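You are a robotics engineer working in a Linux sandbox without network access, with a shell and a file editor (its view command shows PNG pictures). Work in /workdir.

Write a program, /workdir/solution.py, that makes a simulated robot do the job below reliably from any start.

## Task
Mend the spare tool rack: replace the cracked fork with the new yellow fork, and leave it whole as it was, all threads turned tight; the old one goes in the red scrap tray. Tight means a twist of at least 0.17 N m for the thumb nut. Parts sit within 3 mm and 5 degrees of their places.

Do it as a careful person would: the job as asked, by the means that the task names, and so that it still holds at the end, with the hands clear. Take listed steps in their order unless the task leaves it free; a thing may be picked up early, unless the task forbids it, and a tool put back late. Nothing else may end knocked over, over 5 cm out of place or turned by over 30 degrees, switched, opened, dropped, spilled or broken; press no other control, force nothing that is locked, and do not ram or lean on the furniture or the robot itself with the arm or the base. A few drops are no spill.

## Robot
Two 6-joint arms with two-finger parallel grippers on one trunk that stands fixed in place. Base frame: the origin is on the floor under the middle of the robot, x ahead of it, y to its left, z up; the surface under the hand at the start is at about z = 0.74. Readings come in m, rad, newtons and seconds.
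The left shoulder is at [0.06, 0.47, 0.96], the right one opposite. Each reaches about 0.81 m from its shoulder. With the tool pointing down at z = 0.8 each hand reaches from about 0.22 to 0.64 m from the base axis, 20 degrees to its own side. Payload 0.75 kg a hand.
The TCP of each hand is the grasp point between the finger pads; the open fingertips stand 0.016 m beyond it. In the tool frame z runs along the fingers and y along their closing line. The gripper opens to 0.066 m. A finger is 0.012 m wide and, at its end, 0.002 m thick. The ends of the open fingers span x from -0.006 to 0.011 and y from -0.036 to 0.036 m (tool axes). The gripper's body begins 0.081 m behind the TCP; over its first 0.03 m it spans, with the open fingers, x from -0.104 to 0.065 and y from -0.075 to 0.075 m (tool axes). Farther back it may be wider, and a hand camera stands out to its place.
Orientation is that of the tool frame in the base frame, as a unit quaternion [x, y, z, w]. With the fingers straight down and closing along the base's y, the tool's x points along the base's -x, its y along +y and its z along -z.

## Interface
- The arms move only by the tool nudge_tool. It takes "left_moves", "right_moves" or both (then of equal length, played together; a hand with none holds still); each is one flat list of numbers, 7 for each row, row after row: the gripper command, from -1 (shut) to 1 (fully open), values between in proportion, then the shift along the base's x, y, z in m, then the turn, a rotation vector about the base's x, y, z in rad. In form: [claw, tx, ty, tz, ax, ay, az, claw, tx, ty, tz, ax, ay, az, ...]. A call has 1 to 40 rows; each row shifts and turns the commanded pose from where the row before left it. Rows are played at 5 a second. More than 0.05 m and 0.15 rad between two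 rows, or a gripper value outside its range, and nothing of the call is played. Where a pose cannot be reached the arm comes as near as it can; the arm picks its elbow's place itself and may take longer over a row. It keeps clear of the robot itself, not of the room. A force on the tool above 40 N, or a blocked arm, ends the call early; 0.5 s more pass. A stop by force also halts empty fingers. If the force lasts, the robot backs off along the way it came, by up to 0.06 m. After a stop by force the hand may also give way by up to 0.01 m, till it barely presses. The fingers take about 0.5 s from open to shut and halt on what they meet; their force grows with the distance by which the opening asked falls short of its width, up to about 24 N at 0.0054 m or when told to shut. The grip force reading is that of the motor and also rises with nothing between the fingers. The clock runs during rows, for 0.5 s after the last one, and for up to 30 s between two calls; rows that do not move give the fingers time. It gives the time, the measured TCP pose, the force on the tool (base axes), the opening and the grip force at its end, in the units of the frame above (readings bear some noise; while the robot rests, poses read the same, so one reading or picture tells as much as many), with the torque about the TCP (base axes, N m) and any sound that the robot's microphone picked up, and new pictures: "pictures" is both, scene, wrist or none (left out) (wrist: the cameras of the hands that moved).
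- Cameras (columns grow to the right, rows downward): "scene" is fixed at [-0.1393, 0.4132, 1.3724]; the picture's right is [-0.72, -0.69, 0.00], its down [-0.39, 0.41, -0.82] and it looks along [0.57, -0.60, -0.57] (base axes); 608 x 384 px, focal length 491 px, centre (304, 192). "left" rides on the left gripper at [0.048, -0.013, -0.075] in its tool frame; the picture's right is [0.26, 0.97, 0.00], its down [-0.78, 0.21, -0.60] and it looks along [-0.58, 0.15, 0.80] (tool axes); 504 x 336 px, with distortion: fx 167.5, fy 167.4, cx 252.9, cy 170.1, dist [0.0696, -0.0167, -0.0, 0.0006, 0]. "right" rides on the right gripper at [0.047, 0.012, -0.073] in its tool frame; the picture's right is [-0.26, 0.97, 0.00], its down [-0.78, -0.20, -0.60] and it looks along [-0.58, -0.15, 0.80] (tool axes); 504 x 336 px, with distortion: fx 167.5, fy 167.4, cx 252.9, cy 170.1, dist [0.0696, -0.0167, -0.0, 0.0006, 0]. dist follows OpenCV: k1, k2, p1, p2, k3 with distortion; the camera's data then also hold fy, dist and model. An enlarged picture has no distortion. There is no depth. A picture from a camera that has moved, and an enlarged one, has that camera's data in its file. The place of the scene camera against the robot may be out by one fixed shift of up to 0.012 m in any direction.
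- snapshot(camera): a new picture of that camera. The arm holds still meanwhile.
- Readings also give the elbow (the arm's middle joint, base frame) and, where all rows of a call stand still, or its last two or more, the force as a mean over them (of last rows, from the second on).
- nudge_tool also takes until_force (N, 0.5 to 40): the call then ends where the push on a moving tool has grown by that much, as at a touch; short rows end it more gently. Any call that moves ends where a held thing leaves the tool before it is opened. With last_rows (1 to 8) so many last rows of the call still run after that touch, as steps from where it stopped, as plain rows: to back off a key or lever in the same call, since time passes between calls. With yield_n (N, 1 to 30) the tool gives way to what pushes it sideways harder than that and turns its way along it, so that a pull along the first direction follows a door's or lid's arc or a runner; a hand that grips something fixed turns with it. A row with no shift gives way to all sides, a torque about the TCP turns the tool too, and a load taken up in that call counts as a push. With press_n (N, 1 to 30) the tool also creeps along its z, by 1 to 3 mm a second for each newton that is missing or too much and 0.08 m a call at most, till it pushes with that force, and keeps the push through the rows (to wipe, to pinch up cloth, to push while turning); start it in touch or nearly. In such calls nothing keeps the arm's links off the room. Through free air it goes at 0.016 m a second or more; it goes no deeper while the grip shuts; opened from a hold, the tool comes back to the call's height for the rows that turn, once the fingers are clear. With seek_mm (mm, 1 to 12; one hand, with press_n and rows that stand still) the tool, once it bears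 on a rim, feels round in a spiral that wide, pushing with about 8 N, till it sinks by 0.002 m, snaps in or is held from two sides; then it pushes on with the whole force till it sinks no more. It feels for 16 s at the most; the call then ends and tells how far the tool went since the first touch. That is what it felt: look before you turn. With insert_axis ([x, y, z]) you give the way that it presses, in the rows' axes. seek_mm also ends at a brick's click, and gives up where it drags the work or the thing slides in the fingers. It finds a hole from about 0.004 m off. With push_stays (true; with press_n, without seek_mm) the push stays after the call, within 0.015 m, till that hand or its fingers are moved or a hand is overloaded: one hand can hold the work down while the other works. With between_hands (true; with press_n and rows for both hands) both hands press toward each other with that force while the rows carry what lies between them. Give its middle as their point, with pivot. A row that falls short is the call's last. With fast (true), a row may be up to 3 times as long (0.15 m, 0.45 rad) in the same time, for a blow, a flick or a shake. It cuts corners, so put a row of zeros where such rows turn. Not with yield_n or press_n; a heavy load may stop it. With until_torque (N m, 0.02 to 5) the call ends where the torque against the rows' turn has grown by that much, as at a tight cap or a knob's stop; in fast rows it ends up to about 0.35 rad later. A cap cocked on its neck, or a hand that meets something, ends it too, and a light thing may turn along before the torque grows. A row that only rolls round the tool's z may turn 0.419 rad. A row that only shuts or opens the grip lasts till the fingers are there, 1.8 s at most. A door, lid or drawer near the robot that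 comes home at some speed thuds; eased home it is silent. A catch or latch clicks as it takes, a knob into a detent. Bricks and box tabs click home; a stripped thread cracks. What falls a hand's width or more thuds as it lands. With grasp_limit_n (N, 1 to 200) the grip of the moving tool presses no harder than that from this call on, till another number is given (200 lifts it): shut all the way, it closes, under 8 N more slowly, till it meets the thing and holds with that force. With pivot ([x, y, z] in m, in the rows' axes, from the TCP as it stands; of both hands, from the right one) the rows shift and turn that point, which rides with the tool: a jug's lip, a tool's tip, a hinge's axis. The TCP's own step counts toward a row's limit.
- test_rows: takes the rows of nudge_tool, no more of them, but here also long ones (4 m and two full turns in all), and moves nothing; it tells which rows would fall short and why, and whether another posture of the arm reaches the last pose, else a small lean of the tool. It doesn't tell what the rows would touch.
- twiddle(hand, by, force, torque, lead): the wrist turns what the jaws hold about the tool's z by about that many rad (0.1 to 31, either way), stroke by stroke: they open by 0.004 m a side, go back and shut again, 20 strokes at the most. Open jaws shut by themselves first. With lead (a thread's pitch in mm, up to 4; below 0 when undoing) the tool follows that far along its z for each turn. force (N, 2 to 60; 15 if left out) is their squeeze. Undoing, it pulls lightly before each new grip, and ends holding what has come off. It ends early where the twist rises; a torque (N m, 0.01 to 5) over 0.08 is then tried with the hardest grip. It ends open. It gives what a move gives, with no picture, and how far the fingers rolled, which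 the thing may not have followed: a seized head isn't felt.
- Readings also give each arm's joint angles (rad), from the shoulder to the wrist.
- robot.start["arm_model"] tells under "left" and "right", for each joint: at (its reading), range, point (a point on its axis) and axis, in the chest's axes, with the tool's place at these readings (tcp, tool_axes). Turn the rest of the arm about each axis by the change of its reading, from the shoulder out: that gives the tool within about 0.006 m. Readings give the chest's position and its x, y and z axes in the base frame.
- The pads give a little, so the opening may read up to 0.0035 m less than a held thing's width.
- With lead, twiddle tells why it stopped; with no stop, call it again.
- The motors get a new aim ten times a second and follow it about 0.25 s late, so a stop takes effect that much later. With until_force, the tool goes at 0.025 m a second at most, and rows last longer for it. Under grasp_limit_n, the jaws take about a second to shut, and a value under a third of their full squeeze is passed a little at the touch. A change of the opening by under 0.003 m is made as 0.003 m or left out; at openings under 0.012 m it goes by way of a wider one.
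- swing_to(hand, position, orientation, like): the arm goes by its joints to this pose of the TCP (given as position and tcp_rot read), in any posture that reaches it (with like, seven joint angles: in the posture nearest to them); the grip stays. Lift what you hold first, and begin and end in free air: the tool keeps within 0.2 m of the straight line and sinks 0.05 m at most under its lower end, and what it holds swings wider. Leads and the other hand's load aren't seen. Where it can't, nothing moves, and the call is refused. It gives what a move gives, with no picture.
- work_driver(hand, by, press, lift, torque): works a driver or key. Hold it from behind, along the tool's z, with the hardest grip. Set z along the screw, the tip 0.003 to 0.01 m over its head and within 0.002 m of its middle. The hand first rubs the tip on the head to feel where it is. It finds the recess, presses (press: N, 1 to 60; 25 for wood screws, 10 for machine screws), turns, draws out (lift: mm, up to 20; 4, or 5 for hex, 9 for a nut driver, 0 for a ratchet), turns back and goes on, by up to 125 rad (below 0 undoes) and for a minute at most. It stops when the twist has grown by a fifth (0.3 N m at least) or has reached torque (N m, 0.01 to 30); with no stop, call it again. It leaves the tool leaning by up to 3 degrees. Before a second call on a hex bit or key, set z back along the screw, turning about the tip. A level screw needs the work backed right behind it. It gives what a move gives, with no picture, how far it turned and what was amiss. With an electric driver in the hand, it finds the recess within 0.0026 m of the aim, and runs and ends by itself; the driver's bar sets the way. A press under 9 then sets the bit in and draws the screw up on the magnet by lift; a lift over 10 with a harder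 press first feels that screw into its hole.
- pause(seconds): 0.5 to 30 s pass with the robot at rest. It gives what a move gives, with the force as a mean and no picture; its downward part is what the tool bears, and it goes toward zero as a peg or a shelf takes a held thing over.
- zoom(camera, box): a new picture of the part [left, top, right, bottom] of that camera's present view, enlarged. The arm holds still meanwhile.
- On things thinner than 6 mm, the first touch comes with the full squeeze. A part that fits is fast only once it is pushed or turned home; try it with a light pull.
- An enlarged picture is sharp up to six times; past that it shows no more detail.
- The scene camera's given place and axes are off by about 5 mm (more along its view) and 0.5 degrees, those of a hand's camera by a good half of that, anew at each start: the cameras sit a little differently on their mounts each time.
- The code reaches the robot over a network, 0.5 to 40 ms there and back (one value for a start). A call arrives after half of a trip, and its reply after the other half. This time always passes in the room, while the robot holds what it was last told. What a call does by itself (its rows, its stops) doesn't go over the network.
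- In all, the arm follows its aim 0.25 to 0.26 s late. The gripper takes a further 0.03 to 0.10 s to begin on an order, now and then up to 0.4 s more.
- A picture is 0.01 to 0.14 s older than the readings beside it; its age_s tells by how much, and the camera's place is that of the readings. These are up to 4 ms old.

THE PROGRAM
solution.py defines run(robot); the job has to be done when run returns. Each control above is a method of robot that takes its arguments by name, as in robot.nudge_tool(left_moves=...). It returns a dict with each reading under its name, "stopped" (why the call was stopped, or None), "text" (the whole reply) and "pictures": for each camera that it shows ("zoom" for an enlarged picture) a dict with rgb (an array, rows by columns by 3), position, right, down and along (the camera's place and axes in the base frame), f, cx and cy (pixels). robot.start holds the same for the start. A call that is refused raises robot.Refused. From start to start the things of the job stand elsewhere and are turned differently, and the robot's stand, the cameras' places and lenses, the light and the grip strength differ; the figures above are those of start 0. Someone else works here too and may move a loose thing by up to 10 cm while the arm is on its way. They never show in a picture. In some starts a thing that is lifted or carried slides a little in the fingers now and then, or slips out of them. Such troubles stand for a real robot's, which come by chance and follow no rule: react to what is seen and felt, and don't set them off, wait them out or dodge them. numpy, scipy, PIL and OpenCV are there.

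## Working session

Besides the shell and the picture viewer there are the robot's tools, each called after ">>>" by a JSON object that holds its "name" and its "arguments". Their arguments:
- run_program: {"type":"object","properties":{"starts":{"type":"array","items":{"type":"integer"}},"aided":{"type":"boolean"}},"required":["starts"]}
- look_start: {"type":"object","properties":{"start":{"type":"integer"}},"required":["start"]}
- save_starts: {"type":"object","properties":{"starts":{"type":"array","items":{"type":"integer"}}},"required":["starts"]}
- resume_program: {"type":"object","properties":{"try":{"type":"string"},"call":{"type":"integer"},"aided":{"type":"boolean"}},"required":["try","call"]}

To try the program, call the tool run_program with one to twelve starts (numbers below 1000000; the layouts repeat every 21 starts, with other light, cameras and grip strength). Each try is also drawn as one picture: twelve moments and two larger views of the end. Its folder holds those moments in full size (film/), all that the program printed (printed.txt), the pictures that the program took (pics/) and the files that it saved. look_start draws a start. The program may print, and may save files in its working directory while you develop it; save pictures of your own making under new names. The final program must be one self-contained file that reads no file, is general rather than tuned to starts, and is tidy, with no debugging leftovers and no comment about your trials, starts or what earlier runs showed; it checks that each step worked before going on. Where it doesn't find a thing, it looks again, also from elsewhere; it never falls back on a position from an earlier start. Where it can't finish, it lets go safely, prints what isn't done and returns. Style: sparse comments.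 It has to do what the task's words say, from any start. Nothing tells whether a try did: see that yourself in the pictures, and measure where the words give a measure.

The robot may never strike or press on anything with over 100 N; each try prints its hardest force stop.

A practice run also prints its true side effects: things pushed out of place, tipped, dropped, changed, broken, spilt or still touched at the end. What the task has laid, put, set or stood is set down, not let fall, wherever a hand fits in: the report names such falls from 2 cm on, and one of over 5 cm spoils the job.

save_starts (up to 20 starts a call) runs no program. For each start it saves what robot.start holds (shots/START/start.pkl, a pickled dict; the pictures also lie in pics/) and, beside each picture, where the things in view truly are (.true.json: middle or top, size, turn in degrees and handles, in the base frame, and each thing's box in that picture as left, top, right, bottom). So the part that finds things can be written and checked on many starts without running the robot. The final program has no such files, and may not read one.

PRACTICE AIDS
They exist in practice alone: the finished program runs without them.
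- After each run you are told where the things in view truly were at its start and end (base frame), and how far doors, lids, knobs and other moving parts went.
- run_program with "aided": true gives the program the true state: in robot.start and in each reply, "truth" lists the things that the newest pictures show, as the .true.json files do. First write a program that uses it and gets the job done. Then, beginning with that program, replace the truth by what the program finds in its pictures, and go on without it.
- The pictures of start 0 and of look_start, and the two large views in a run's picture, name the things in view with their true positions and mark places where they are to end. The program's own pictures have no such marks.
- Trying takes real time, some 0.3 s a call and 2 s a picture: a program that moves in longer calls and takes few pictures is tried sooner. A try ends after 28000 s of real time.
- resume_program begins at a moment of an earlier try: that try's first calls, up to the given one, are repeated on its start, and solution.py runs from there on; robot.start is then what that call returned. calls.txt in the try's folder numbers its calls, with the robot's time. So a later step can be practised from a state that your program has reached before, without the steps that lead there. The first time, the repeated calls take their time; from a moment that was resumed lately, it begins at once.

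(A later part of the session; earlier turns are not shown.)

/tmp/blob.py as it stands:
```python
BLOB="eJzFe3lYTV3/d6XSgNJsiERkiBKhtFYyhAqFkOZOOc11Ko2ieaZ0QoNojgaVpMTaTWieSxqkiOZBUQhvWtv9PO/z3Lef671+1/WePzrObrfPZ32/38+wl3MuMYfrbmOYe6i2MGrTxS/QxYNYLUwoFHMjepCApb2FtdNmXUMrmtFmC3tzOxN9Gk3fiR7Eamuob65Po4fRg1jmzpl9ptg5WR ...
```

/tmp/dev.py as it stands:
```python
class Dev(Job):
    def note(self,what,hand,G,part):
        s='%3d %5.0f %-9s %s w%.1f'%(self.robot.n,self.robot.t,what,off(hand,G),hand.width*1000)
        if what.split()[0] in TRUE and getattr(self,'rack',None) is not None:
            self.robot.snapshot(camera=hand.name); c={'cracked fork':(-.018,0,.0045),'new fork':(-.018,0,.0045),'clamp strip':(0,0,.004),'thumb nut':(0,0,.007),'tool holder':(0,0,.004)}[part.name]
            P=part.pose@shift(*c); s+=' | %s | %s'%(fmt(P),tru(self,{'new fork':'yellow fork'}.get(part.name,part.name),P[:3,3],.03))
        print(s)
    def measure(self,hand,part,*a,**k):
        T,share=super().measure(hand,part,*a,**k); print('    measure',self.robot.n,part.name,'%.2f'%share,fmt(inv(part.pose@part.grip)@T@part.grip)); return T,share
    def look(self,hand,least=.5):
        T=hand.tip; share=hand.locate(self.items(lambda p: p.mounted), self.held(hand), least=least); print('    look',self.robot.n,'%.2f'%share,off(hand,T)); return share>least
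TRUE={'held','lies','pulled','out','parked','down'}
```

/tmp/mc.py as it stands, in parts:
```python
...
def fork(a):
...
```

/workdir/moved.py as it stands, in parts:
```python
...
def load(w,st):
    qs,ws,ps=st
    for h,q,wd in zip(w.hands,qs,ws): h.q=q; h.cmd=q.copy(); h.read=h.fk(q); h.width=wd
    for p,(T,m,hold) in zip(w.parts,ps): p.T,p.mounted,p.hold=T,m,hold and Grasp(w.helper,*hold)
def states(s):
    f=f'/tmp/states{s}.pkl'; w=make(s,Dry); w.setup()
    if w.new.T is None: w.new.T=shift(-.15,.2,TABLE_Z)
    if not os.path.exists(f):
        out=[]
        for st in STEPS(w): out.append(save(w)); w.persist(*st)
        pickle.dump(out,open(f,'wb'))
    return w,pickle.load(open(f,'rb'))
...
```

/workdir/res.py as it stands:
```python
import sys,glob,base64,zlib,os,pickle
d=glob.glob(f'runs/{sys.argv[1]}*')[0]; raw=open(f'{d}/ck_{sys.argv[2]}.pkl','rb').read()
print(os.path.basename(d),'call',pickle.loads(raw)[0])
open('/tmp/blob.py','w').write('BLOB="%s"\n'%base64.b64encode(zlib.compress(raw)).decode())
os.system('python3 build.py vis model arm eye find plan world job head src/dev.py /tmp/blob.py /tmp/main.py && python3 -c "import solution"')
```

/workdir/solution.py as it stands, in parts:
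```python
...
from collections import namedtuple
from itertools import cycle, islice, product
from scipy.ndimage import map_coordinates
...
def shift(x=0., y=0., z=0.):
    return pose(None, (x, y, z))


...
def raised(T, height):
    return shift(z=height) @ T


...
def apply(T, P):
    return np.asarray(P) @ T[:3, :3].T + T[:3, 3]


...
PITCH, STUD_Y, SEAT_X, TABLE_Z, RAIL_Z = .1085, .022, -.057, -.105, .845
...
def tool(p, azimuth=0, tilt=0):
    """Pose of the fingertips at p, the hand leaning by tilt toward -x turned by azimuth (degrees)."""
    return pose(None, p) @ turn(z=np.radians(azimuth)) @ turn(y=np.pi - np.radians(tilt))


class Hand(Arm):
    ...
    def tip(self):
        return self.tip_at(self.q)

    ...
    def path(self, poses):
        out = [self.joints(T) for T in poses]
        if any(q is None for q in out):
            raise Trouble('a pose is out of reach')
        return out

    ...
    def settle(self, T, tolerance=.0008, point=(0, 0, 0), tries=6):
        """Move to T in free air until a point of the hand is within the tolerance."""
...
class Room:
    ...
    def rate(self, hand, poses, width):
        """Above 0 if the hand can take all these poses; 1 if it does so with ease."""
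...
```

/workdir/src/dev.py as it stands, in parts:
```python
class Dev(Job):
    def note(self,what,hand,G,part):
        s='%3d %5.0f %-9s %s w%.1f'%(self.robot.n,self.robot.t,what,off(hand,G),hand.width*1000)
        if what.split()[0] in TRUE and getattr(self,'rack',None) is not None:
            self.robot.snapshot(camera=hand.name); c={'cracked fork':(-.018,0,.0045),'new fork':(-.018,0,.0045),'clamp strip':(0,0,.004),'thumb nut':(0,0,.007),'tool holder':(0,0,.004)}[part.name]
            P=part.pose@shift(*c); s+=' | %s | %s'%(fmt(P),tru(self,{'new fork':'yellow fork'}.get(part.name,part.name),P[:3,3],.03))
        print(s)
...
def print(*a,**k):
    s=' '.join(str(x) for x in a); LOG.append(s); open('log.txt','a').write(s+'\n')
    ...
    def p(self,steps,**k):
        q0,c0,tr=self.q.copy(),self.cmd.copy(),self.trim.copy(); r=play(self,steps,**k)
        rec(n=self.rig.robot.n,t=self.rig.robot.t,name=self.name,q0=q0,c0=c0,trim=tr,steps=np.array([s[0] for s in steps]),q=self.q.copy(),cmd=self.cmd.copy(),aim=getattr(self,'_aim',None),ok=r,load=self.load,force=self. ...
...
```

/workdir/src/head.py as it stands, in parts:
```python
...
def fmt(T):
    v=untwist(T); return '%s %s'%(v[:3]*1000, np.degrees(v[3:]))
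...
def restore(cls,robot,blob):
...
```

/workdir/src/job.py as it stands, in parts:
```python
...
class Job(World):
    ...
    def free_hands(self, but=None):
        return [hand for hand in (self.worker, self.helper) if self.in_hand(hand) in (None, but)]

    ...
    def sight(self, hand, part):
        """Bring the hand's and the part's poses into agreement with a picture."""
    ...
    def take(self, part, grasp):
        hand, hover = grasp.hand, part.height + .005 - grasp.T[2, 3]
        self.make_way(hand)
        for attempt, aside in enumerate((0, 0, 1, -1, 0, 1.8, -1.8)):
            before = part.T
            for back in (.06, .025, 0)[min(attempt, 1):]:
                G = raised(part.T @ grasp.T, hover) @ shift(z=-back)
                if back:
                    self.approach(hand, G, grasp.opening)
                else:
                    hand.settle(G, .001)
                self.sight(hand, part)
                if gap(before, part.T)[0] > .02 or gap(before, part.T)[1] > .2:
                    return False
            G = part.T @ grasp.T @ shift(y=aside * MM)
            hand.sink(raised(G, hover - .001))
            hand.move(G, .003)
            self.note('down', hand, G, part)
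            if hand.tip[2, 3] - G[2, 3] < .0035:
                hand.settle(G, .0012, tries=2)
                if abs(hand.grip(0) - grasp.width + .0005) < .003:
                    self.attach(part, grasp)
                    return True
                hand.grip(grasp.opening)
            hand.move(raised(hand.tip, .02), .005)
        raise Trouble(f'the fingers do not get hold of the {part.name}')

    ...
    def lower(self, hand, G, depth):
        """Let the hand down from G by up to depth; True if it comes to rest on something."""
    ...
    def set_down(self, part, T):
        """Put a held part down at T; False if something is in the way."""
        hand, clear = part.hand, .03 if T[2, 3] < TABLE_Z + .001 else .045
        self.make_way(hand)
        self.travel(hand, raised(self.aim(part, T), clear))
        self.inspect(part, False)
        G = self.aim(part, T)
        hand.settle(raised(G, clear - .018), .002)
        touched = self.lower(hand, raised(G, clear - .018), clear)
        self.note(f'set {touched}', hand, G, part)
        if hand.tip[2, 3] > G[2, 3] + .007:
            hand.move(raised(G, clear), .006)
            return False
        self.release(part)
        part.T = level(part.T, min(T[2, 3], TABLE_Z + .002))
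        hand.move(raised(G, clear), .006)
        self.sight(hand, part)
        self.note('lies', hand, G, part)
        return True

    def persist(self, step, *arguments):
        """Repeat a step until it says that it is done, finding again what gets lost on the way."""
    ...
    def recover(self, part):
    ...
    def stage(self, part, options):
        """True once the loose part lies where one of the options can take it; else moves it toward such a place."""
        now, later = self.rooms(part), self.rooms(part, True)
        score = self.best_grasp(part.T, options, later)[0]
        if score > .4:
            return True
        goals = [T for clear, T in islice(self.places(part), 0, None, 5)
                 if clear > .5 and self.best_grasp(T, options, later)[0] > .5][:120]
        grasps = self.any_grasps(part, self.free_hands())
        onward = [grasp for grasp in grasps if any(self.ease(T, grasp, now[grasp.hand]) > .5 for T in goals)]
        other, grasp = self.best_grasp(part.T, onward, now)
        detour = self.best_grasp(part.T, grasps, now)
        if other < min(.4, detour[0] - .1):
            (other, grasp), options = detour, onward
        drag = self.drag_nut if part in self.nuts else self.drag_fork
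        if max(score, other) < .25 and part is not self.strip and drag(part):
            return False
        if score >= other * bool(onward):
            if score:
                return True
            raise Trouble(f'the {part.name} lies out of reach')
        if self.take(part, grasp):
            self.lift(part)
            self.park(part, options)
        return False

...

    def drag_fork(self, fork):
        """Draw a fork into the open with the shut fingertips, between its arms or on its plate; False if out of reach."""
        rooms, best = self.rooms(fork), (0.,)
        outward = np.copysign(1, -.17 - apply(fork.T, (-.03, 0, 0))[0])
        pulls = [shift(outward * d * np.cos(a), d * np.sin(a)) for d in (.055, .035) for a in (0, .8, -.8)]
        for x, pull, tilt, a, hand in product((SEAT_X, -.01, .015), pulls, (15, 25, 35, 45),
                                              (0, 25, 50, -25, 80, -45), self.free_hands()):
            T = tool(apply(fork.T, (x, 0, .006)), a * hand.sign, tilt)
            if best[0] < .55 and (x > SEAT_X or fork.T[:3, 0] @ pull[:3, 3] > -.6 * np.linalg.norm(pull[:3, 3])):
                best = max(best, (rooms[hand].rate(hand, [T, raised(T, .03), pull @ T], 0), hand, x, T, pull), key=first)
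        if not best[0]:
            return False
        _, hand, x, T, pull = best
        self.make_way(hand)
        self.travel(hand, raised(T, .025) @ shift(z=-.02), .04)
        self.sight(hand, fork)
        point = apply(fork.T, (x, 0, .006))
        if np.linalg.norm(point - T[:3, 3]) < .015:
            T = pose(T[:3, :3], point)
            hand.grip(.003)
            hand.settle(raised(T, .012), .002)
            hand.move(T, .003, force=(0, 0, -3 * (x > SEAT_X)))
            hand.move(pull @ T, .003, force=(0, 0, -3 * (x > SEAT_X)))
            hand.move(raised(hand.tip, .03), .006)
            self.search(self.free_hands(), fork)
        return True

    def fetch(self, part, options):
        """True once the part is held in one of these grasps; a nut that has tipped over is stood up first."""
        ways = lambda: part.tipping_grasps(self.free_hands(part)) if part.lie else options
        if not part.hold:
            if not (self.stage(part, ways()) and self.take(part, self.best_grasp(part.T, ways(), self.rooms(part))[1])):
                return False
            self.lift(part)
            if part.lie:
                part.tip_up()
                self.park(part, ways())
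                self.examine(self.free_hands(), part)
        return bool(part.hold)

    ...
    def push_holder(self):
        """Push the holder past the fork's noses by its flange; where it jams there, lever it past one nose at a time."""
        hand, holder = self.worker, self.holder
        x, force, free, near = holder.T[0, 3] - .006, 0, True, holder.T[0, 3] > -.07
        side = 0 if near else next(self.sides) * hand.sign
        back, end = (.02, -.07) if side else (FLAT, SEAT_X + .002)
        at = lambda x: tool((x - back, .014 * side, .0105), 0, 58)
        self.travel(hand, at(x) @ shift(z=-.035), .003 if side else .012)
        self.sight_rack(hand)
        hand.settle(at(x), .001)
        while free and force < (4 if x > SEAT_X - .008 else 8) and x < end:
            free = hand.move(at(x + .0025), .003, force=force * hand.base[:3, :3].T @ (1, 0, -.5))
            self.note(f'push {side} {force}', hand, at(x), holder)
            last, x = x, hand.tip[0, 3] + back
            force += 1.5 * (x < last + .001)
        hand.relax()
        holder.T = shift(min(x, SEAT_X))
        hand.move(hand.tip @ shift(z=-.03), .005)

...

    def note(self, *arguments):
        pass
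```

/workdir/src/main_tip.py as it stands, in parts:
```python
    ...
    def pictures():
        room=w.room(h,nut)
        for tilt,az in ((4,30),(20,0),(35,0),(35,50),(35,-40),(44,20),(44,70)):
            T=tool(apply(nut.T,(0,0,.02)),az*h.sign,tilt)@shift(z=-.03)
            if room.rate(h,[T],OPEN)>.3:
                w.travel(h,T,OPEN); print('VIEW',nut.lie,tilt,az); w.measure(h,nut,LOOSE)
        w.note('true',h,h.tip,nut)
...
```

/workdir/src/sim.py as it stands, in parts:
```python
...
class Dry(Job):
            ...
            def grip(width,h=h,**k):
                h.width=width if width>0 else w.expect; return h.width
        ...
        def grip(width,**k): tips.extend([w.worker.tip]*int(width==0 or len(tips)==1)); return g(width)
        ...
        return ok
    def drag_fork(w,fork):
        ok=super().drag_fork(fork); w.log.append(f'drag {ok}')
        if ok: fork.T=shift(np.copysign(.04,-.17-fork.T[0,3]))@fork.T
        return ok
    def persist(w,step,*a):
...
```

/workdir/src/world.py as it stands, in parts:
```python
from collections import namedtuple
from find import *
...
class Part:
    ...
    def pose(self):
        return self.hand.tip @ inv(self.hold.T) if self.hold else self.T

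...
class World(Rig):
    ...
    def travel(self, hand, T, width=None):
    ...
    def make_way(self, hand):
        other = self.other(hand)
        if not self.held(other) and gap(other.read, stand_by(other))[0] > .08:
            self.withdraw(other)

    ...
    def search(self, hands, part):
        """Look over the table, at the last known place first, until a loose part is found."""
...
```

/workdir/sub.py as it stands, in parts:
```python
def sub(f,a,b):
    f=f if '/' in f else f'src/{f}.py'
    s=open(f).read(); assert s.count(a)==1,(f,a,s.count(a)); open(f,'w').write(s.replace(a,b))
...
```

```bash
cd /workdir && cat src/vis.py src/find.py
```

```text
import cv2
import numpy as np
from scipy.ndimage import map_coordinates
from scipy.spatial import ConvexHull
from scipy.spatial.transform import Rotation as Rot

MM = 0.001
UNKNOWN, YELLOW, ORANGE, BRASS, DARK, WHITE, STEEL, TABLE, FINGER, RED, BORE = range(11)
# Look of each material: yellowness, log brightness, redness, and how far that brightness can be trusted.
LOOKS = np.array([[.2, 0, 0, 0], [1.05, .5, 0, .7], [.95, .2, 0, .6], [1., -.1, 0, .5], [.05, -.9, 0, 1], [0, .5, 0, .8],
                  [.2, -.1, 0, .4], [.35, 0, 0, .8], [.05, -1.4, 0, 1], [.55, 0, .6, .5], [.05, -1.6, 0, 1]])


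def pose(R=None, p=(0, 0, 0)):
    T = np.eye(4)
    T[:3, 3] = p
    if R is not None:
        T[:3, :3] = R
    return T


def shift(x=0., y=0., z=0.):
    return pose(None, (x, y, z))


def turn(x=0., y=0., z=0.):
    return pose(cv2.Rodrigues(np.array([x, y, z], float))[0])


def raised(T, height):
    return shift(z=height) @ T


def twist(v):
    return pose(turn(*v[3:])[:3, :3], v[:3])


def untwist(T):
    return np.r_[T[:3, 3], Rot.from_matrix(T[:3, :3]).as_rotvec()]


def inv(T):
    return pose(T[:3, :3].T, -T[:3, :3].T @ T[:3, 3])


def apply(T, P):
    return np.asarray(P) @ T[:3, :3].T + T[:3, 3]


def first(pair):
    return pair[0]


def spread_of(*sigmas):
    return np.diag(np.square(sigmas))


class Mesh:
    """Closed surface of flat faces, wound anticlockwise as seen from outside; given in mm."""

    def __init__(self, verts, faces, look, trust=1.):
        self.verts, self.faces, self.look, self.trust = np.array(verts, float) * MM, faces, look, trust
        self.centres = np.array([self.verts[f].mean(0) for f in faces])
        n = np.array([np.cross(self.verts[f], self.verts[np.roll(f, -1)]).sum(0) for f in faces])
        self.normals = n / np.linalg.norm(n, axis=1)[:, None]
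        owner = {(a, b): k for k, f in enumerate(faces) for a, b in zip(f, np.roll(f, -1))}
        self.edges = np.array([(a, b, k, owner[b, a]) for (a, b), k in owner.items() if (b, a) in owner])


def loft(rings, look, trust=1.):
    n, m = len(rings[0]), len(rings)
    faces = [list(range(n))[::-1], list(range(n * (m - 1), n * m))]
    faces += [[j * n + i, j * n + (i + 1) % n, (j + 1) * n + (i + 1) % n, (j + 1) * n + i]
              for j in range(m - 1) for i in range(n)]
    return Mesh(np.concatenate(rings), faces, look, trust)


def prism(outline, z0, z1, look, trust=1.):
    return loft([[(x, y, z) for x, y in outline] for z in (z0, z1)], look, trust)


def box(x0, x1, y0, y1, z0, z1, look, trust=1.):
    return prism([(x0, y0), (x1, y0), (x1, y1), (x0, y1)], z0, z1, look, trust)


def lathe(profile, look, trust=1., n=20, at=(0, 0)):
    a = np.arange(n) * 2 * np.pi / n
    return loft([np.c_[at[0] + r * np.cos(a), at[1] + r * np.sin(a), np.full(n, z)] for r, z in profile], look, trust)


def hull(points, look, trust=1.):
    P = np.array(points, float)
    H = ConvexHull(P)
    faces = [list(f if np.cross(P[f[1]] - P[f[0]], P[f[2]] - P[f[0]]) @ e[:3] > 0 else f[::-1])
             for f, e in zip(H.simplices, H.equations)]
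    return Mesh(P, faces, look, trust)


class View:
    """An undistorted picture with the camera's reported pose."""

    def __init__(self, pic):
        self.rgb, self.f = np.asarray(pic['rgb']), pic['f']
        self.c = np.array([pic['cx'], pic['cy']]) - .5
        if pic.get('dist') is not None:
            K = np.array([[self.f, 0, self.c[0]], [0, pic.get('fy', self.f), self.c[1]], [0, 0, 1]])
            new = np.array([[self.f, 0, self.c[0]], [0, self.f, self.c[1]], [0, 0, 1]])
            self.rgb = cv2.undistort(self.rgb, K, np.array(pic['dist'], float), None, new)
        axes = np.array([pic['right'], pic['down'], pic['along']], float).T
        self.T = pose(Rot.from_matrix(axes).as_matrix(), pic['position'])
        self.h, self.w = self.rgb.shape[:2]
        r, g, b = np.moveaxis(cv2.GaussianBlur(self.rgb.astype(np.float32), (0, 0), .8), 2, 0)
        light = (r + g + b) / 3 + 14
        glare = np.clip((g - 215) / 40, 0, 1) * np.clip((g - b - 20) / 40, 0, 1)
        self.yellow = np.maximum(((r + g) / 2 - b) / light, .9 * glare)
        self.red, self.bright = (r - g) / light, np.log(light)

    def project(self, P):
        return self.f * P[..., :2] / np.maximum(P[..., 2:], 1e-3) + self.c

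    def inside(self, uv, margin=2):
        return (uv > margin).all(-1) & (uv < (self.w - 1 - margin, self.h - 1 - margin)).all(-1)


def render(view, items):
    """Index and inverse depth of the nearest of the (mesh, pose in the camera) items at each pixel."""
    index = np.full((view.h, view.w), -1, np.int16)
    near = np.zeros((view.h, view.w), np.float32)
    xs, ys = (np.arange(view.w) - view.c[0]) / view.f, (np.arange(view.h) - view.c[1]) / view.f
    for k, (mesh, T) in enumerate(items):
        P = apply(T, mesh.verts)
        uv = view.project(P)
        if P[:, 2].max() < .01 or (uv.max(0) < 0).any() or (uv.min(0) > (view.w, view.h)).any():
            continue
        N = mesh.normals @ T[:3, :3].T
        d = (N * apply(T, mesh.centres)).sum(1)
        for j in np.flatnonzero(d < -1e-6):
            Q = P[mesh.faces[j]]
            if Q[:, 2].min() < .008:
                Q = clip_near(Q, .008)
                if len(Q) < 3:
                    continue
            q = view.project(Q)
            x0, y0 = np.maximum(np.floor(q.min(0)).astype(int), 0)
            x1, y1 = np.minimum(np.ceil(q.max(0)).astype(int) + 1, (view.w, view.h))
            if x1 <= x0 or y1 <= y0:
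                continue
            mask = np.zeros((y1 - y0, x1 - x0), np.uint8)
            cv2.fillPoly(mask, [np.round((q - (x0, y0)) * 16).astype(np.int32)], 1, shift=4)
            w = (N[j, 0] * xs[None, x0:x1] + N[j, 1] * ys[y0:y1, None] + N[j, 2]) / d[j]
            w = np.clip(w, 1 / Q[:, 2].max(), 1 / Q[:, 2].min())
            win = (mask > 0) & (w > near[y0:y1, x0:x1])
            near[y0:y1, x0:x1][win] = w[win]
            index[y0:y1, x0:x1][win] = k
    return index, near


def clip_near(Q, z):
    out = []
    for a, b in zip(Q, np.roll(Q, -1, 0)):
        if a[2] >= z:
            out.append(a)
        if (a[2] >= z) != (b[2] >= z):
            out.append(a + (b - a) * (z - a[2]) / (b[2] - a[2]))
    return np.array(out)


def outline(view, items, count, spacing=4.):
    """Visible outline points of the first count items: place, tangent, expected contrast, trust."""
    index, near = render(view, items)
    looks = np.array([m.look for m, _ in items] + [UNKNOWN])
    hidden = cv2.dilate((looks[index] == FINGER).astype(np.uint8), np.ones((9, 9), np.uint8)) > 0
    rows = []
    for k, (mesh, T) in enumerate(items[:count]):
        if mesh.trust <= 0 or not (index == k).any():
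            continue
        P = apply(T, mesh.verts)
        front = ((mesh.normals @ T[:3, :3].T) * apply(T, mesh.centres)).sum(1) < 0
        e = mesh.edges[front[mesh.edges[:, 2]] & ~front[mesh.edges[:, 3]]]
        e = e[np.minimum(P[e[:, 0], 2], P[e[:, 1], 2]) > .008]
        A, B = P[e[:, 0]], P[e[:, 1]]
        length = np.minimum(np.linalg.norm(view.project(A) - view.project(B), axis=1), 2000)
        n = np.diff(np.r_[0, np.round(np.cumsum(length) / spacing)]).astype(int)
        if not n.sum():
            continue
        i = np.repeat(np.arange(len(e)), n)
        t = np.concatenate([(np.arange(m) + .5) / m for m in n if m])[:, None]
        X = 1 / ((1 - t) / A[i, 2:] + t / B[i, 2:]) * ((1 - t) * A[i] / A[i, 2:] + t * B[i] / B[i, 2:])
        D = (B - A)[i] / np.linalg.norm((B - A)[i], axis=1)[:, None]
        uv, normal = image_line(view, X, D)
        ok = view.inside(uv, 5)
        X, D, uv, normal = X[ok], D[ok], uv[ok], normal[ok]
        at = lambda image, s: image[tuple(np.round(uv + s * normal).astype(int).T[::-1])]
        ok = (at(index, -1.5) == k) & (at(index, 2.2) != k) & (at(near, 2.2) < 1 / (X[:, 2] * (1 - 5 / view.f)))
        ok &= looks[at(index, 2.2)] != mesh.look
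        ok &= at(near, -1.5) < 1 / (X[:, 2] * (1 - 20 / view.f))
        if mesh.look != FINGER:
            ok &= ~at(hidden, 0)
        outer = LOOKS[looks[at(index, 2.2)]]
        contrast = LOOKS[mesh.look, :3] - outer[:, :3]
        contrast[:, 1] *= .7 * np.minimum(LOOKS[mesh.look, 3], outer[:, 3])
        if mesh.look in (FINGER, DARK):
            contrast[outer[:, 3] == 0] = (0, -.6, 0)
        ok &= np.linalg.norm(contrast, axis=1) > .25
        rows.append(np.c_[X, D, contrast, np.full(len(X), mesh.trust)][ok])
    return np.concatenate(rows) if rows else np.zeros((0, 10))


def image_line(view, X, D):
    uv = view.project(X)
    t = view.project(X + 1e-4 * D) - uv
    t /= np.linalg.norm(t, axis=1)[:, None] + 1e-12
    return uv, np.c_[-t[:, 1], t[:, 0]]


def edge_scores(view, uv, normal, contrast, reach):
    s = np.arange(-reach - 1, reach + 2.)
    along = np.c_[normal[:, 1], -normal[:, 0]]
    pts = uv[:, None, None] + s[None, :, None, None] * normal[:, None, None] \
        + np.array([-1.5, 0, 1.5])[None, None, :, None] * along[:, None, None]
    grid = [pts[..., 1], pts[..., 0]]
    unit = contrast / np.linalg.norm(contrast, axis=1)[:, None]
    line = sum(w * unit[:, i:i + 1] * map_coordinates(im, grid, order=1, mode='nearest').mean(2)
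               for i, (w, im) in enumerate(((1, view.yellow), (.7, view.bright), (1, view.red))))
    return s[1:-1], line[:, :-2] - line[:, 2:]


def find_edges(view, uv, normal, contrast, reach):
    s, score = edge_scores(view, uv, normal, contrast, reach)
    peak = (score[:, 1:-1] >= score[:, :-2]) & (score[:, 1:-1] >= score[:, 2:])
    j = 1 + np.argmax(peak * np.minimum(score[:, 1:-1], .35) * np.exp(-.5 * (s[1:-1] / (.8 * reach)) ** 2), 1)
    a, b, c = (score[np.arange(len(j)), j + o] for o in (-1, 0, 1))
    ok = (b >= a) & (b >= c) & (b > .06)
    return s[j] + np.clip(.5 * (a - c) / np.minimum(a - 2 * b + c, -1e-6), -.5, .5), ok * np.clip(b / .2, 0, 1)


def fit(views, parts, T, spread, others=(), reaches=(12, 6, 3), pivot=None, guess=None):
    """Refine the pose T of a rigid group of (mesh, pose) parts, seen in (view, camera pose) pairs.

    spread is the prior's covariance about the pivot. Returns the pose, the share of the outline that lies
    on an edge, and the covariance that is left."""
    pivot = np.eye(4) if pivot is None else pivot
    prior, G = T @ pivot, (T if guess is None else guess) @ pivot
    W = np.linalg.inv(spread)
    H, share = W, 0.
    for reach in reaches:
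        seen = []
        for view, C in views:
            items = [(m, inv(C) @ G @ inv(pivot) @ L) for m, L in parts] + [(m, inv(C) @ L) for m, L in others]
            o = outline(view, items, len(parts))
            back = inv(G) @ C
            if len(o):
                seen.append((view, C, apply(back, o[:, :3]), o[:, 3:6] @ back[:3, :3].T, o[:, 6:9], o[:, 9]))
        if not seen:
            break
        for _ in range(2):
            found = []
            for view, C, X, D, contrast, trust in seen:
                A = inv(C) @ G
                uv, normal = image_line(view, apply(A, X), D @ A[:3, :3].T)
                s, w = find_edges(view, uv, normal, contrast, reach)
                found.append((uv + s[:, None] * normal, normal, w * trust))
            for width in (1., .6, .4, .4):
                H, g, hits, total = W.copy(), -W @ untwist(inv(prior) @ G), 0., 0.
                for (view, C, X, _, _, trust), (target, normal, w) in zip(seen, found):
                    A = inv(C) @ G
                    P = apply(A, X)
                    r = ((target - view.project(P)) * normal).sum(1)
                    dP = view.f / P[:, 2:] * np.c_[normal, -(normal * P[:, :2]).sum(1) / P[:, 2]] @ A[:3, :3]
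                    J = np.c_[dP, np.cross(X, dP)]
                    weight = w / (1 + (r / (width * reach * .5)) ** 2) ** 2 / 2.5 ** 2
                    H += J.T @ (J * weight[:, None])
                    g += J.T @ (weight * r)
                    hits += (trust * (w > 0) * (abs(r) < np.maximum(1.5, .0006 * view.f / P[:, 2]))).sum()
                    total += trust.sum()
                G = G @ twist(np.linalg.solve(H, g))
                share = hits / total
    return twist(untwist(G @ inv(pivot))), share, np.linalg.inv(H)
from model import *

CELL, UNSEEN = .0025, .3


def likeness(view, look, hidden):
    """How much each pixel looks like the material rather than like the table, from 0 to 1."""
    table = ~hidden & (view.yellow > .2) & (view.yellow < .7)
    lighter, redder, warmer = (image - (np.median(image[table]) if table.any() else 0)
                               for image in (view.bright, view.red - .6 * view.yellow, view.red + view.yellow))
    if look == RED:
        like = (redder - .12) / .12
    elif look == DARK:
        like = np.minimum((-warmer - .1) / .15, (.3 - lighter) / .2)
    else:
        like = np.minimum((view.yellow + .3 * np.clip(lighter, 0, 1) - .52) / .2, (1. - view.red) / .2)
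    return np.where(hidden, UNSEEN, np.clip(like, 0, 1)).astype(np.float32)


def stencil(parts, yaw):
    """Kernel that weighs the parts, seen from above, against a band around them."""
    size = int(max(np.linalg.norm(apply(L, m.verts)[:, :2], axis=1).max() for m, L in parts) / CELL) + 12
    inner = np.zeros((2 * size + 1,) * 2, np.uint8)
    for mesh, L in parts:
        P = apply(turn(z=yaw) @ L, mesh.verts)[:, :2] / CELL + size
        for face in mesh.faces:
            cv2.fillPoly(inner, [np.round(P[face] * 16).astype(np.int32)], 1, shift=4)
    band = cv2.dilate(inner, None, iterations=max(4, int(np.sqrt(inner.sum()) / 5) - 1)) - inner
    inner = cv2.erode(inner, np.ones((2, 2), np.uint8))
    return (inner / inner.sum() - band / band.sum()).astype(np.float32)


def candidates(view, C, parts, z, area, yaws, others=()):
    """Scores and poses, best first, at which level parts with their base at height z match the picture."""
    index, _ = render(view, [(m, inv(C) @ L) for m, L in others])
    hidden = cv2.dilate((index >= 0).astype(np.uint8), np.ones((7, 7), np.uint8)) > 0
    xs, ys = np.arange(*area[:2], CELL), np.arange(*area[2:], CELL)
    height = z + .6 * max(m.verts[:, 2].max() for m, _ in parts)
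    P = apply(inv(C), np.stack([*np.meshgrid(xs, ys), np.full((len(ys), len(xs)), height)], -1))
    uv = np.clip(view.project(P), -10, 2000).astype(np.float32)
    plan = cv2.remap(likeness(view, parts[0][0].look, hidden), uv[..., 0], uv[..., 1], cv2.INTER_LINEAR,
                     borderValue=UNSEEN)
    scores = np.array([cv2.filter2D(plan, -1, stencil(parts, yaw), borderType=cv2.BORDER_CONSTANT) for yaw in yaws])
    best, out = scores.max(0), []
    for _ in range(3):
        j, i = np.unravel_index(best.argmax(), best.shape)
        out.append((best[j, i], shift(xs[i], ys[j], z) @ turn(z=yaws[scores[:, j, i].argmax()])))
        best[max(j - 8, 0):j + 9, max(i - 8, 0):i + 9] = -1
    return out


def bore_contrast(view, T):
    """How dark the bore shows in the nearer end of a nut at T in the camera's frame."""
    a, end = np.linspace(0, 2 * np.pi, 16, endpoint=False), .014 * (T[:3, 2] @ T[:3, 3] < 0)
    rings = np.array([np.c_[r * np.cos(a), r * np.sin(a), np.full(16, end)] for r in (.001, .002, .004, .005)])
    light = map_coordinates(view.bright, view.project(apply(T, rings)).T[::-1], order=1, mode='nearest').mean(0)
    return light[2:].mean() - light[:2].mean()


def match_nut(view, C, T, lie, others):
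    """How well a nut that lies in this way near T explains a close picture, and its pose."""
    fits = [fit([(view, C)], [(NUT_SHAPES[lie], shift())], shift(*step) @ T, spread_of(.005, .005, .003, .01, .01, .2),
                others, (12, 8, 4, 3), shift(z=.009)) for step in ((0, 0), (.003, 0), (-.003, 0), (0, .003), (0, -.003))]
    G, share, _ = max(fits, key=lambda found: found[1])
    return share + .3 * bore_contrast(view, inv(C) @ G @ NUT_LIES[lie]), G


def redness(view, C, T):
    """The hue of the plate of a fork at T: the redder, the higher."""
    spots = np.array([(x, y, FORK_H) for x in (-.034, -.028, -.022, -.016) for y in (-.026, -.019, -.012, .012, .019, .026)])
    uv = view.project(apply(inv(C) @ T, spots))
    red, yellow = (map_coordinates(im, uv.T[::-1], order=1, mode='constant') for im in (view.red, view.yellow))
    seen = yellow > .45
    return np.median(red[seen] / yellow[seen]) if seen.sum() > 3 else np.nan
```

```bash
cd /workdir && sed -i 's/self\.note(/self.trace(/; s/def note(self, \*arguments)/def trace(self, *arguments)/' src/job.py src/world.py && sed -i 's/def note(self,what/def trace(self,what/' src/dev.py && python3 - <<'E'
import sys; sys.path.insert(0,'.')
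from sub import *
J='src/job.py'
sub(J,'''            touched = self.lower''','''XX''') if False else None
sub(J,'''        touched = self.lower(hand, raised(G, clear - .018), clear)
        self.trace(f'set {touched}', hand, G, part)
''','''        self.lower(hand, raised(G, clear - .018), clear)
        self.trace('set', hand, G, part)
''')
sub(J,'''            last, x = x, hand.tip[0, 3] + back
            force += 1.5 * (x < last + .001)
''','''            last, x = x, hand.tip[0, 3] + back
            force, free = force + 1.5 * (x < last + .001), free and x < last + .007
''')
sub(J,'''        drag = self.drag_nut if part in self.nuts else self.drag_fork
        if max(score, other) < .25 and part is not self.strip and drag(part):
''','''        drag = self.drag_nut if part in self.nuts else self.drag_flat
        if max(score, other) < .25 and drag(part):
''')
s=open(J).read(); a=s.index('    def drag_fork'); b=s.index('    def fetch')
new='''    def drag_flat(self, part):
        """Draw a part into the open with the shut fingertips, on its top or between a fork's arms; False if out of reach."""
        rooms, best, spots = self.rooms(part), (0.,), [0] if part is self.strip else (SEAT_X, -.01, .015)
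        outward = np.copysign(1, -.17 - apply(part.T, (np.mean(spots), 0, 0))[0])
        pulls = [shift(outward * d * np.cos(a), d * np.sin(a)) for d in (.055, .035) for a in (0, .8, -.8)]
        pulls += [shift(y=-.05 * self.worker.sign)]
        for x, pull, tilt, a, hand in product(spots, pulls, (15, 25, 35, 45, 54), (0, 25, 50, -25, 80, -45), self.free_hands()):
            T = tool(apply(part.T, (x, 0, part.height - .003)), a * hand.sign, tilt)
            if best[0] < .55 and (x > SEAT_X or part.T[:3, 0] @ pull[:3, 3] > -.6 * np.linalg.norm(pull[:3, 3])):
                best = max(best, (rooms[hand].rate(hand, [T, raised(T, .03), pull @ T], 0), hand, x, T, pull), key=first)
        if not best[0]:
            return False
        _, hand, x, T, pull = best
        self.make_way(hand)
        self.travel(hand, raised(T, .025) @ shift(z=-.02), .04)
        self.sight(hand, part)
        point = apply(part.T, (x, 0, part.height - .003))
        if np.linalg.norm(point - T[:3, 3]) < .015:
            T = pose(T[:3, :3], point)
            hand.grip(.003)
            hand.settle(raised(T, .012), .002)
            hand.move(T, .003, force=(0, 0, -3 * (x > SEAT_X)))
            hand.move(pull @ T, .003, force=(0, 0, -3 * (x > SEAT_X)))
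            hand.move(raised(hand.tip, .03), .006)
            self.search(self.free_hands(), part)
        return True

'''
open(J,'w').write(s[:a]+new+s[b:])
sub('src/sim.py','''    def drag_fork(w,fork):
        ok=super().drag_fork(fork); w.log.append(f'drag {ok}')
        if ok: fork.T=shift(np.copysign(.04,-.17-fork.T[0,3]))@fork.T
        return ok''','''    def drag_flat(w,fork):
        tips=[]; ms={h:h.move for h in w.hands}
        for h in w.hands:
            def move(T,*a,h=h,**k):
                if 'force' in k: tips.append(T)
                return ms[h](T,*a,**k)
            h.move=move
        ok=super().drag_flat(fork); w.log.append(f'drag {ok}')
        for h in w.hands: h.move=ms[h]
        if ok: fork.T=shift(*.8*(tips[-1]-tips[-2])[:2,3])@fork.T; w.log.append('(%d,%d)'%tuple(fork.T[:2,3]*1000))
        return ok''')
E
cat > build.py <<'E'
import sys,re
local=('vis','model','kin','arm','eye','plan','job','find','world')
final=sys.argv[-1]=='main'
out=[];imports=[]
for f in sys.argv[1:]:
    s=open(f if '/' in f else f'src/{f}.py').read()
    if final:
        s=s.replace('\n    def trace(self, *arguments):\n        pass\n','')
        s=re.sub(r'^ *self\.trace\(.*\n','',s,flags=re.M)
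    keep=[]
    for l in s.split('\n'):
        m=re.match(r'from (\w+) import \*',l)
        if m and m.group(1) in local: continue
        if re.match(r'(import|from) ',l):
            if l not in imports: imports.append(l)
            continue
        keep.append(l)
    out.append('\n'.join(keep).strip('\n'))
std=[l for l in imports if l.split()[1] in ('collections','itertools')]
rest=sorted((l for l in imports if l not in std),key=lambda l:(l.startswith('from'),l))
top=open('src/top.txt').read() if final else ''
open('solution.py','w').write(top+'\n'.join(sorted(std))+'\n\n'+'\n'.join(rest)+'\n\n'+'\n\n\n'.join(out)+'\n')
E
cat > src/top.txt <<'E'
"""Replaces the cracked fork of the tool rack.

One hand holds the tool holder aside while the other undoes the thumb nuts, swaps the forks and clamps the new one.
Both hands learn where they truly are by fitting a model of the rack to their cameras' pictures.
"""
E
cat > /tmp/t2.py <<'E'
import sys; sys.path.insert(0,'/workdir')
from moved import *
for s,xy in ((17,(-115,125)),(16,(-196,-270)),(16,(-196,-289))):
    w,sts=states(s); load(w,sts[10]); p=w.strip; p.T=p.T.copy(); p.T[:2,3]=np.array(xy)/1000; w.log=[]
    try: w.persist(w.mount,p); print('ok',w.log)
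    except Trouble as e: print(e,w.log)
E
OMP_NUM_THREADS=1 python3 /tmp/t2.py
```

```text
ok ['drag True', '(-115,84)', 'r:clamp', '(-185,-20)', 'r:clamp']
ok ['drag True', '(-196,-230)', 'l:clamp']
ok ['drag True', '(-196,-249)', 'drag True', '(-152,-249)', 'drag True', '(-182,-217)', 'l:clamp', '(-165,-60)', 'l:clamp']
```

```bash
cd /workdir && cat > /tmp/main.py <<'E'
def main(robot):
    w=restore(Dev,robot,BLOB)
    w.persist(w.mount,w.strip)
    print('DONE',w.robot.n,w.robot.t)
E
python3 res.py 050_start143 524_mount_clamp
```

```text
050_start143 call 524
```

>>> {"name": "resume_program", "arguments": {"try": "050_start143", "call": 524, "aided": true}}

```text
start 143: the program ran to its end; ended at 1458 s after 175 calls; force stops 0; side effects: spare holder is still touched; picture: runs/051_start143/film.png
truly, at the start (base frame, m): yellow fork middle [0.447, 0.061, 0.849], turned 90.0 degrees; clamp strip middle [0.465, 0.061, 0.858], turned -90.0 degrees; spare tool holder middle [0.408, 0.061, 0.849], turned -90.0 degrees; yellow fork middle [0.31, 0.134, 0.744], turned 48.0 degrees; clamp strip middle [0.465, -0.047, 0.858], turned -90.0 degrees; spare tool holder middle [0.408, -0.047, 0.849], turned -90.0 degrees; yellow fork middle [0.447, -0.156, 0.849], turned 90.0 degrees; clamp strip middle [0.465, -0.156, 0.858], turned -90.0 degrees; spare tool holder middle [0.408, -0.156, 0.849], turned -90.0 degrees; thumb nut middle [0.465, 0.084, 0.869], turned -90.0 degrees; thumb nut middle [0.465, 0.04, 0.869], turned -90.0 degrees; thumb nut middle [0.465, -0.025, 0.869], turned -90.0 degrees; thumb nut middle [0.465, -0.069, 0.869], turned -90.0 degrees; thumb nut middle [0.465, -0.133, 0.869], turned -90.0 degrees; thumb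 nut middle [0.465, -0.177, 0.869], turned -90.0 degrees; cracked fork middle [0.447, -0.047, 0.849], turned 90.0 degrees
truly, at the end (base frame, m): yellow fork middle [0.447, 0.061, 0.849], turned 90.0 degrees; clamp strip middle [0.465, 0.061, 0.858], turned -90.0 degrees; spare tool holder middle [0.408, 0.061, 0.849], turned -90.0 degrees; yellow fork middle [0.447, -0.046, 0.849], turned 90.0 degrees; clamp strip middle [0.465, -0.046, 0.858], turned 90.0 degrees; spare tool holder middle [0.296, 0.236, 0.869], turned -103.0 degrees; yellow fork middle [0.447, -0.156, 0.849], turned 90.0 degrees; clamp strip middle [0.465, -0.156, 0.858], turned -90.0 degrees; spare tool holder middle [0.408, -0.156, 0.849], turned -90.0 degrees; thumb nut middle [0.465, 0.084, 0.869], turned -90.0 degrees; thumb nut middle [0.465, 0.04, 0.869], turned -90.0 degrees; thumb nut middle [0.301, -0.163, 0.747], turned -53.0 degrees; thumb nut middle [0.262, -0.126, 0.747], turned 87.0 degrees; thumb nut middle [0.465, -0.133, 0.869], turned -90.0 degrees; thumb nut middle [0.465, -0.177, 0.869], turned -90.0 degrees; cracked fork middle [0.35, -0.326, 0.748], turned -91.0 degrees
DONE 699 1457.5 | cpu 64
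```

```bash
cd /workdir && cut -c1-200 runs/051_start143/log.txt; cat > /tmp/main.py <<'E'
def main(robot):
    w=restore(Dev,robot,BLOB)
    for k in range(3):
        try: print('drag',w.drag_flat(w.strip),fmt(w.strip.T))
        except Lost: w.recover(w.strip); print('lost')
    print('DONE',w.robot.n,w.robot.t)
E
python3 res.py 050_start143 524_mount_clamp
```

```text
=== mount_clamp call 526 t 1142
    measure 531 clamp strip 1.00 [ 0.2  0.9 -0.1] [ 0. -0. -0.]
    measure 535 clamp strip 0.00 [ 0. -0.  0.] [-0. -0. -0.]
537  1159 spot 0.67 0.92 [0. 0. 0.] [0. 0. 0.] w66.0
537  1159 spot 0.60 0.00 [0. 0. 0.] [0. 0. 0.] w66.0
537  1159 spot 0.58 0.17 [0. 0. 0.] [0. 0. 0.] w66.0
    spot 537 clamp strip [ -76.9 -151.7 -105. ] [  0.    0.  102.4]
    measure 543 clamp strip 1.00 [-0.8 -1.5 -0.4] [ 0.2 -0.  -0.8]
    measure 547 clamp strip 1.00 [-0.1 -0.2 -0. ] [ 0. -0. -0.]
    measure 556 clamp strip 0.99 [ 0.  -0.2  0.1] [ 0.  -0.  -0.1]
564  1216 down      [0.6 1.2 0.2] [ 0.1 -0.4 -0.1] w29.9 | [ -74.8 -152.1 -101.3] [  0.2   0.2 101.5] | ['[ -75. -152. -101.] yaw -78 tilt 0']
568  1220 lift      [-0.6 -1.1 10.4] [-0.3  0.2  0. ] w17.3
    measure 570 clamp strip 0.88 [-0.2 -1.2 -0.1] [ 0.1 -0.  -0. ]
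570  1221 held      [-0.7 -1.2 10.4] [-0.3  0.2  0. ] w17.3 | [ -74.4 -152.6  -91.1] [  0.3   0.7 101.5] | ['[ -76. -153.  -90.] yaw -79 tilt 0']
    measure 578 clamp strip 0.91 [-0.3 -0.5 -0.1] [ 0.2 -0.3 -0.3]
586  1272 set       [ 1.   1.4 -0.7] [ 0.  -0.5  0.3] w17.3
    measure 591 clamp strip 0.99 [ 0.1  1.6 -0.9] [-0.   0.  -0.2]
591  1277 lies      [-1.1 -1.8 29.3] [-0.4  0.3  0.2] w30.3 | [-125.   -57.1 -101.9] [-0.  -0.  40.2] | ['[-125.  -56. -101.] yaw -140 tilt 0']
    measure 597 clamp strip 1.00 [ 0.1  0.1 -0.1] [-0.   0.  -0.1]
    measure 601 clamp strip 1.00 [-0.2 -0.2  0.1] [-0. -0. -0.]
    measure 606 clamp strip 1.00 [ 0.1 -0.2 -0. ] [ 0. -0. -0.]
609  1312 down      [-0.1  0.  -0.6] [-0.1  0.2  0.2] w30.6 | [-124.8  -57.4 -101.9] [-0. -0. 40.] | ['[-125.  -56. -101.] yaw -140 tilt 0']
612  1314 lift      [-0.9 -1.1  9.5] [-0.3  0.3  0.1] w17.3
    measure 614 clamp strip 1.00 [ 0.  -1.1 -0.5] [-0.  -0.1  0.6]
614  1315 held      [-1.  -1.2  9.8] [-0.3  0.3  0.1] w17.3 | [-125.1  -59.4  -92.6] [-0.2  0.3 40.6] | ['[-125.  -57.  -91.] yaw -139 tilt 0']
    measure 622 clamp strip 1.00 [-0.  0. -0.] [-0. -0.  0.]
629  1367 set       [ 1.9  3.4 -0.7] [ 1.  -0.3  0. ] w17.3
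    measure 634 clamp strip 0.99 [ 0.3  1.2 -0.6] [-0. -0.  0.]
634  1372 lies      [-0.7 -0.4 29.6] [-0.   0.1  0.3] w30.6 | [-183.5   22.5 -101.6] [  -0.    0. -180.] | ['[-183.   22. -101.] yaw 0 tilt 0']
    measure 641 clamp strip 0.88 [-0.3  1.4  0. ] [0. 0. 0.]
    measure 645 clamp strip 0.94 [ 0.1  0.3 -0.1] [-0.  -0.  -0.2]
    measure 651 clamp strip 1.00 [-0.2  0.  -0.1] [ 0.  -0.   0.1]
657  1406 down      [ 0.2  0.4 -0.5] [-0.   0.   0.2] w66.0 | [-183.    20.8 -101.8] [  0.   -0.  179.9] | ['[-183.   22. -101.] yaw 0 tilt 0']
660  1409 lift      [ 0.8 -0.1 11.3] [-0.1 -0.1 -0.1] w60.9
    measure 662 clamp strip 0.87 [-0.7  0.1  0.1] [ 0.2 -0.1 -0. ]
662  1410 held      [ 0.8  0.1 11.8] [ 0.  -0.1 -0.1] w60.9 | [-181.5   21.8  -89.9] [  0.1   0.2 179.8] | ['[-182.   23.  -89.] yaw 0 tilt 0']
    look 667 0.74 [ 0.3 -0.2  0.3] [0. 0. 0.]
    look 672 0.71 [-0.   0.1  0.6] [0.1 0.  0. ]
    measure 674 clamp strip 0.97 [ 0.  0. -0.] [0. 0. 0.]
681  1439 over      [-0.2  0.1 -0.3] [ 0.2 -0.   0.1] w60.9 | [-0.2  0.1 35.7] [   0.1    0.2 -179.9] | ['[-1.  1. 37.] yaw 0 tilt 0']
690  1451 probe     [  1.4   0.4 -24.3] [ 0.1 -0.3 -0. ] w60.9 | [ 1.4  0.4 11.7] [ -0.4  -0.1 180. ] | ['[ 1.  1. 13.] yaw 0 tilt 0']
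    look 696 0.68 [-0.   0.1  0.6] [ 0.  -0.1  0. ]
    measure 698 clamp strip 0.73 [-0.1  0.5 -0.9] [ 0.1 -0.   0.2]
698  1458 lies      [0. 0. 0.] [0. 0. 0.] w66.0 | [ 0.  0. 13.] [0. 0. 0.] | ['[ 0.  1. 13.] yaw 0 tilt 0']
DONE 699 1457.5
050_start143 call 524
```

>>> {"name": "resume_program", "arguments": {"try": "050_start143", "call": 524, "aided": true}}

```text
start 143: the program ran to its end; ended at 1262 s after 63 calls; force stops 0; side effects: spare holder is still touched; picture: runs/052_start143/film.png
truly, at the start (base frame, m): yellow fork middle [0.447, 0.061, 0.849], turned 90.0 degrees; clamp strip middle [0.465, 0.061, 0.858], turned -90.0 degrees; spare tool holder middle [0.408, 0.061, 0.849], turned -90.0 degrees; yellow fork middle [0.31, 0.134, 0.744], turned 48.0 degrees; clamp strip middle [0.465, -0.047, 0.858], turned -90.0 degrees; spare tool holder middle [0.408, -0.047, 0.849], turned -90.0 degrees; yellow fork middle [0.447, -0.156, 0.849], turned 90.0 degrees; clamp strip middle [0.465, -0.156, 0.858], turned -90.0 degrees; spare tool holder middle [0.408, -0.156, 0.849], turned -90.0 degrees; thumb nut middle [0.465, 0.084, 0.869], turned -90.0 degrees; thumb nut middle [0.465, 0.04, 0.869], turned -90.0 degrees; thumb nut middle [0.465, -0.025, 0.869], turned -90.0 degrees; thumb nut middle [0.465, -0.069, 0.869], turned -90.0 degrees; thumb nut middle [0.465, -0.133, 0.869], turned -90.0 degrees; thumb nut middle [0.465, -0.177, 0.869], turned -90.0 degrees; cracked fork middle [0.447, -0.047, 0.849], turned 90.0 degrees
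truly, at the end (base frame, m): yellow fork middle [0.447, 0.061, 0.849], turned 90.0 degrees; clamp strip middle [0.465, 0.061, 0.858], turned -90.0 degrees; spare tool holder middle [0.408, 0.061, 0.849], turned -90.0 degrees; yellow fork middle [0.447, -0.046, 0.849], turned 90.0 degrees; clamp strip middle [0.384, -0.195, 0.744], turned 11.0 degrees; spare tool holder middle [0.296, 0.236, 0.869], turned -103.0 degrees; yellow fork middle [0.447, -0.156, 0.849], turned 90.0 degrees; clamp strip middle [0.465, -0.156, 0.858], turned -90.0 degrees; spare tool holder middle [0.408, -0.156, 0.849], turned -90.0 degrees; thumb nut middle [0.465, 0.084, 0.869], turned -90.0 degrees; thumb nut middle [0.465, 0.04, 0.869], turned -90.0 degrees; thumb nut middle [0.301, -0.163, 0.747], turned -53.0 degrees; thumb nut middle [0.262, -0.126, 0.747], turned 87.0 degrees; thumb nut middle [0.465, -0.133, 0.869], turned -90.0 degrees; thumb nut middle [0.465, -0.177, 0.869], turned -90.0 degrees; cracked fork middle [0.343, -0.334, 0.748], turned -90.0 degrees
DONE 587 1262.1 | cpu 8
```

```bash
cd /workdir; cut -c1-200 runs/052_start143/log.txt
```

```text
    measure 530 clamp strip 0.94 [ 0.3  0.1 -0.1] [ 0.  -0.  -0.2]
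540  1171 spot 0.84 0.96 [0. 0. 0.] [0. 0. 0.] w66.0
540  1171 spot 0.51 0.22 [0. 0. 0.] [0. 0. 0.] w66.0
540  1171 spot 0.46 0.33 [0. 0. 0.] [0. 0. 0.] w66.0
    spot 540 clamp strip [ -76.2 -152.  -105. ] [  0.    0.  100.5]
544  1176 spot 0.71 0.59 [0. 0. 0.] [0. 0. 0.] w66.0
544  1176 spot 0.47 0.11 [0. 0. 0.] [0. 0. 0.] w66.0
544  1176 spot 0.32 0.42 [0. 0. 0.] [0. 0. 0.] w66.0
    spot 544 clamp strip [ -76.5 -153.9 -105. ] [ 0.   0.  94.9]
drag True [ -76.5 -153.9 -105. ] [ 0.   0.  94.9]
    measure 548 clamp strip 0.93 [ 2.9 -1.3 -0.4] [-0.3  0.1  5.5]
561  1213 spot 0.65 0.94 [0. 0. 0.] [0. 0. 0.] w65.6
561  1213 spot 0.43 0.14 [0. 0. 0.] [0. 0. 0.] w65.6
    spot 561 clamp strip [ -74.7 -149.9 -105. ] [  0.   0. 100.]
565  1216 spot 0.64 0.88 [0. 0. 0.] [0. 0. 0.] w65.6
565  1216 spot 0.43 0.04 [0. 0. 0.] [0. 0. 0.] w65.6
    spot 565 clamp strip [ -74.9 -149.8 -105. ] [ 0.   0.  99.9]
drag True [ -74.9 -149.8 -105. ] [ 0.   0.  99.9]
    measure 570 clamp strip 0.92 [ 0.8 -2.  -0.3] [-0.   0.1  0.5]
583  1258 spot 0.57 0.94 [0. 0. 0.] [0. 0. 0.] w65.6
583  1258 spot 0.46 0.08 [0. 0. 0.] [0. 0. 0.] w65.6
    spot 583 clamp strip [ -82.5 -148.  -105. ] [  0.    0.  100.2]
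587  1262 spot 0.60 0.63 [0. 0. 0.] [0. 0. 0.] w65.6
587  1262 spot 0.44 0.13 [0. 0. 0.] [0. 0. 0.] w65.6
    spot 587 clamp strip [ -81.8 -149.5 -105. ] [ 0.  0. 95.]
drag True [ -81.8 -149.5 -105. ] [ 0.  0. 95.]
DONE 587 1262.1
```

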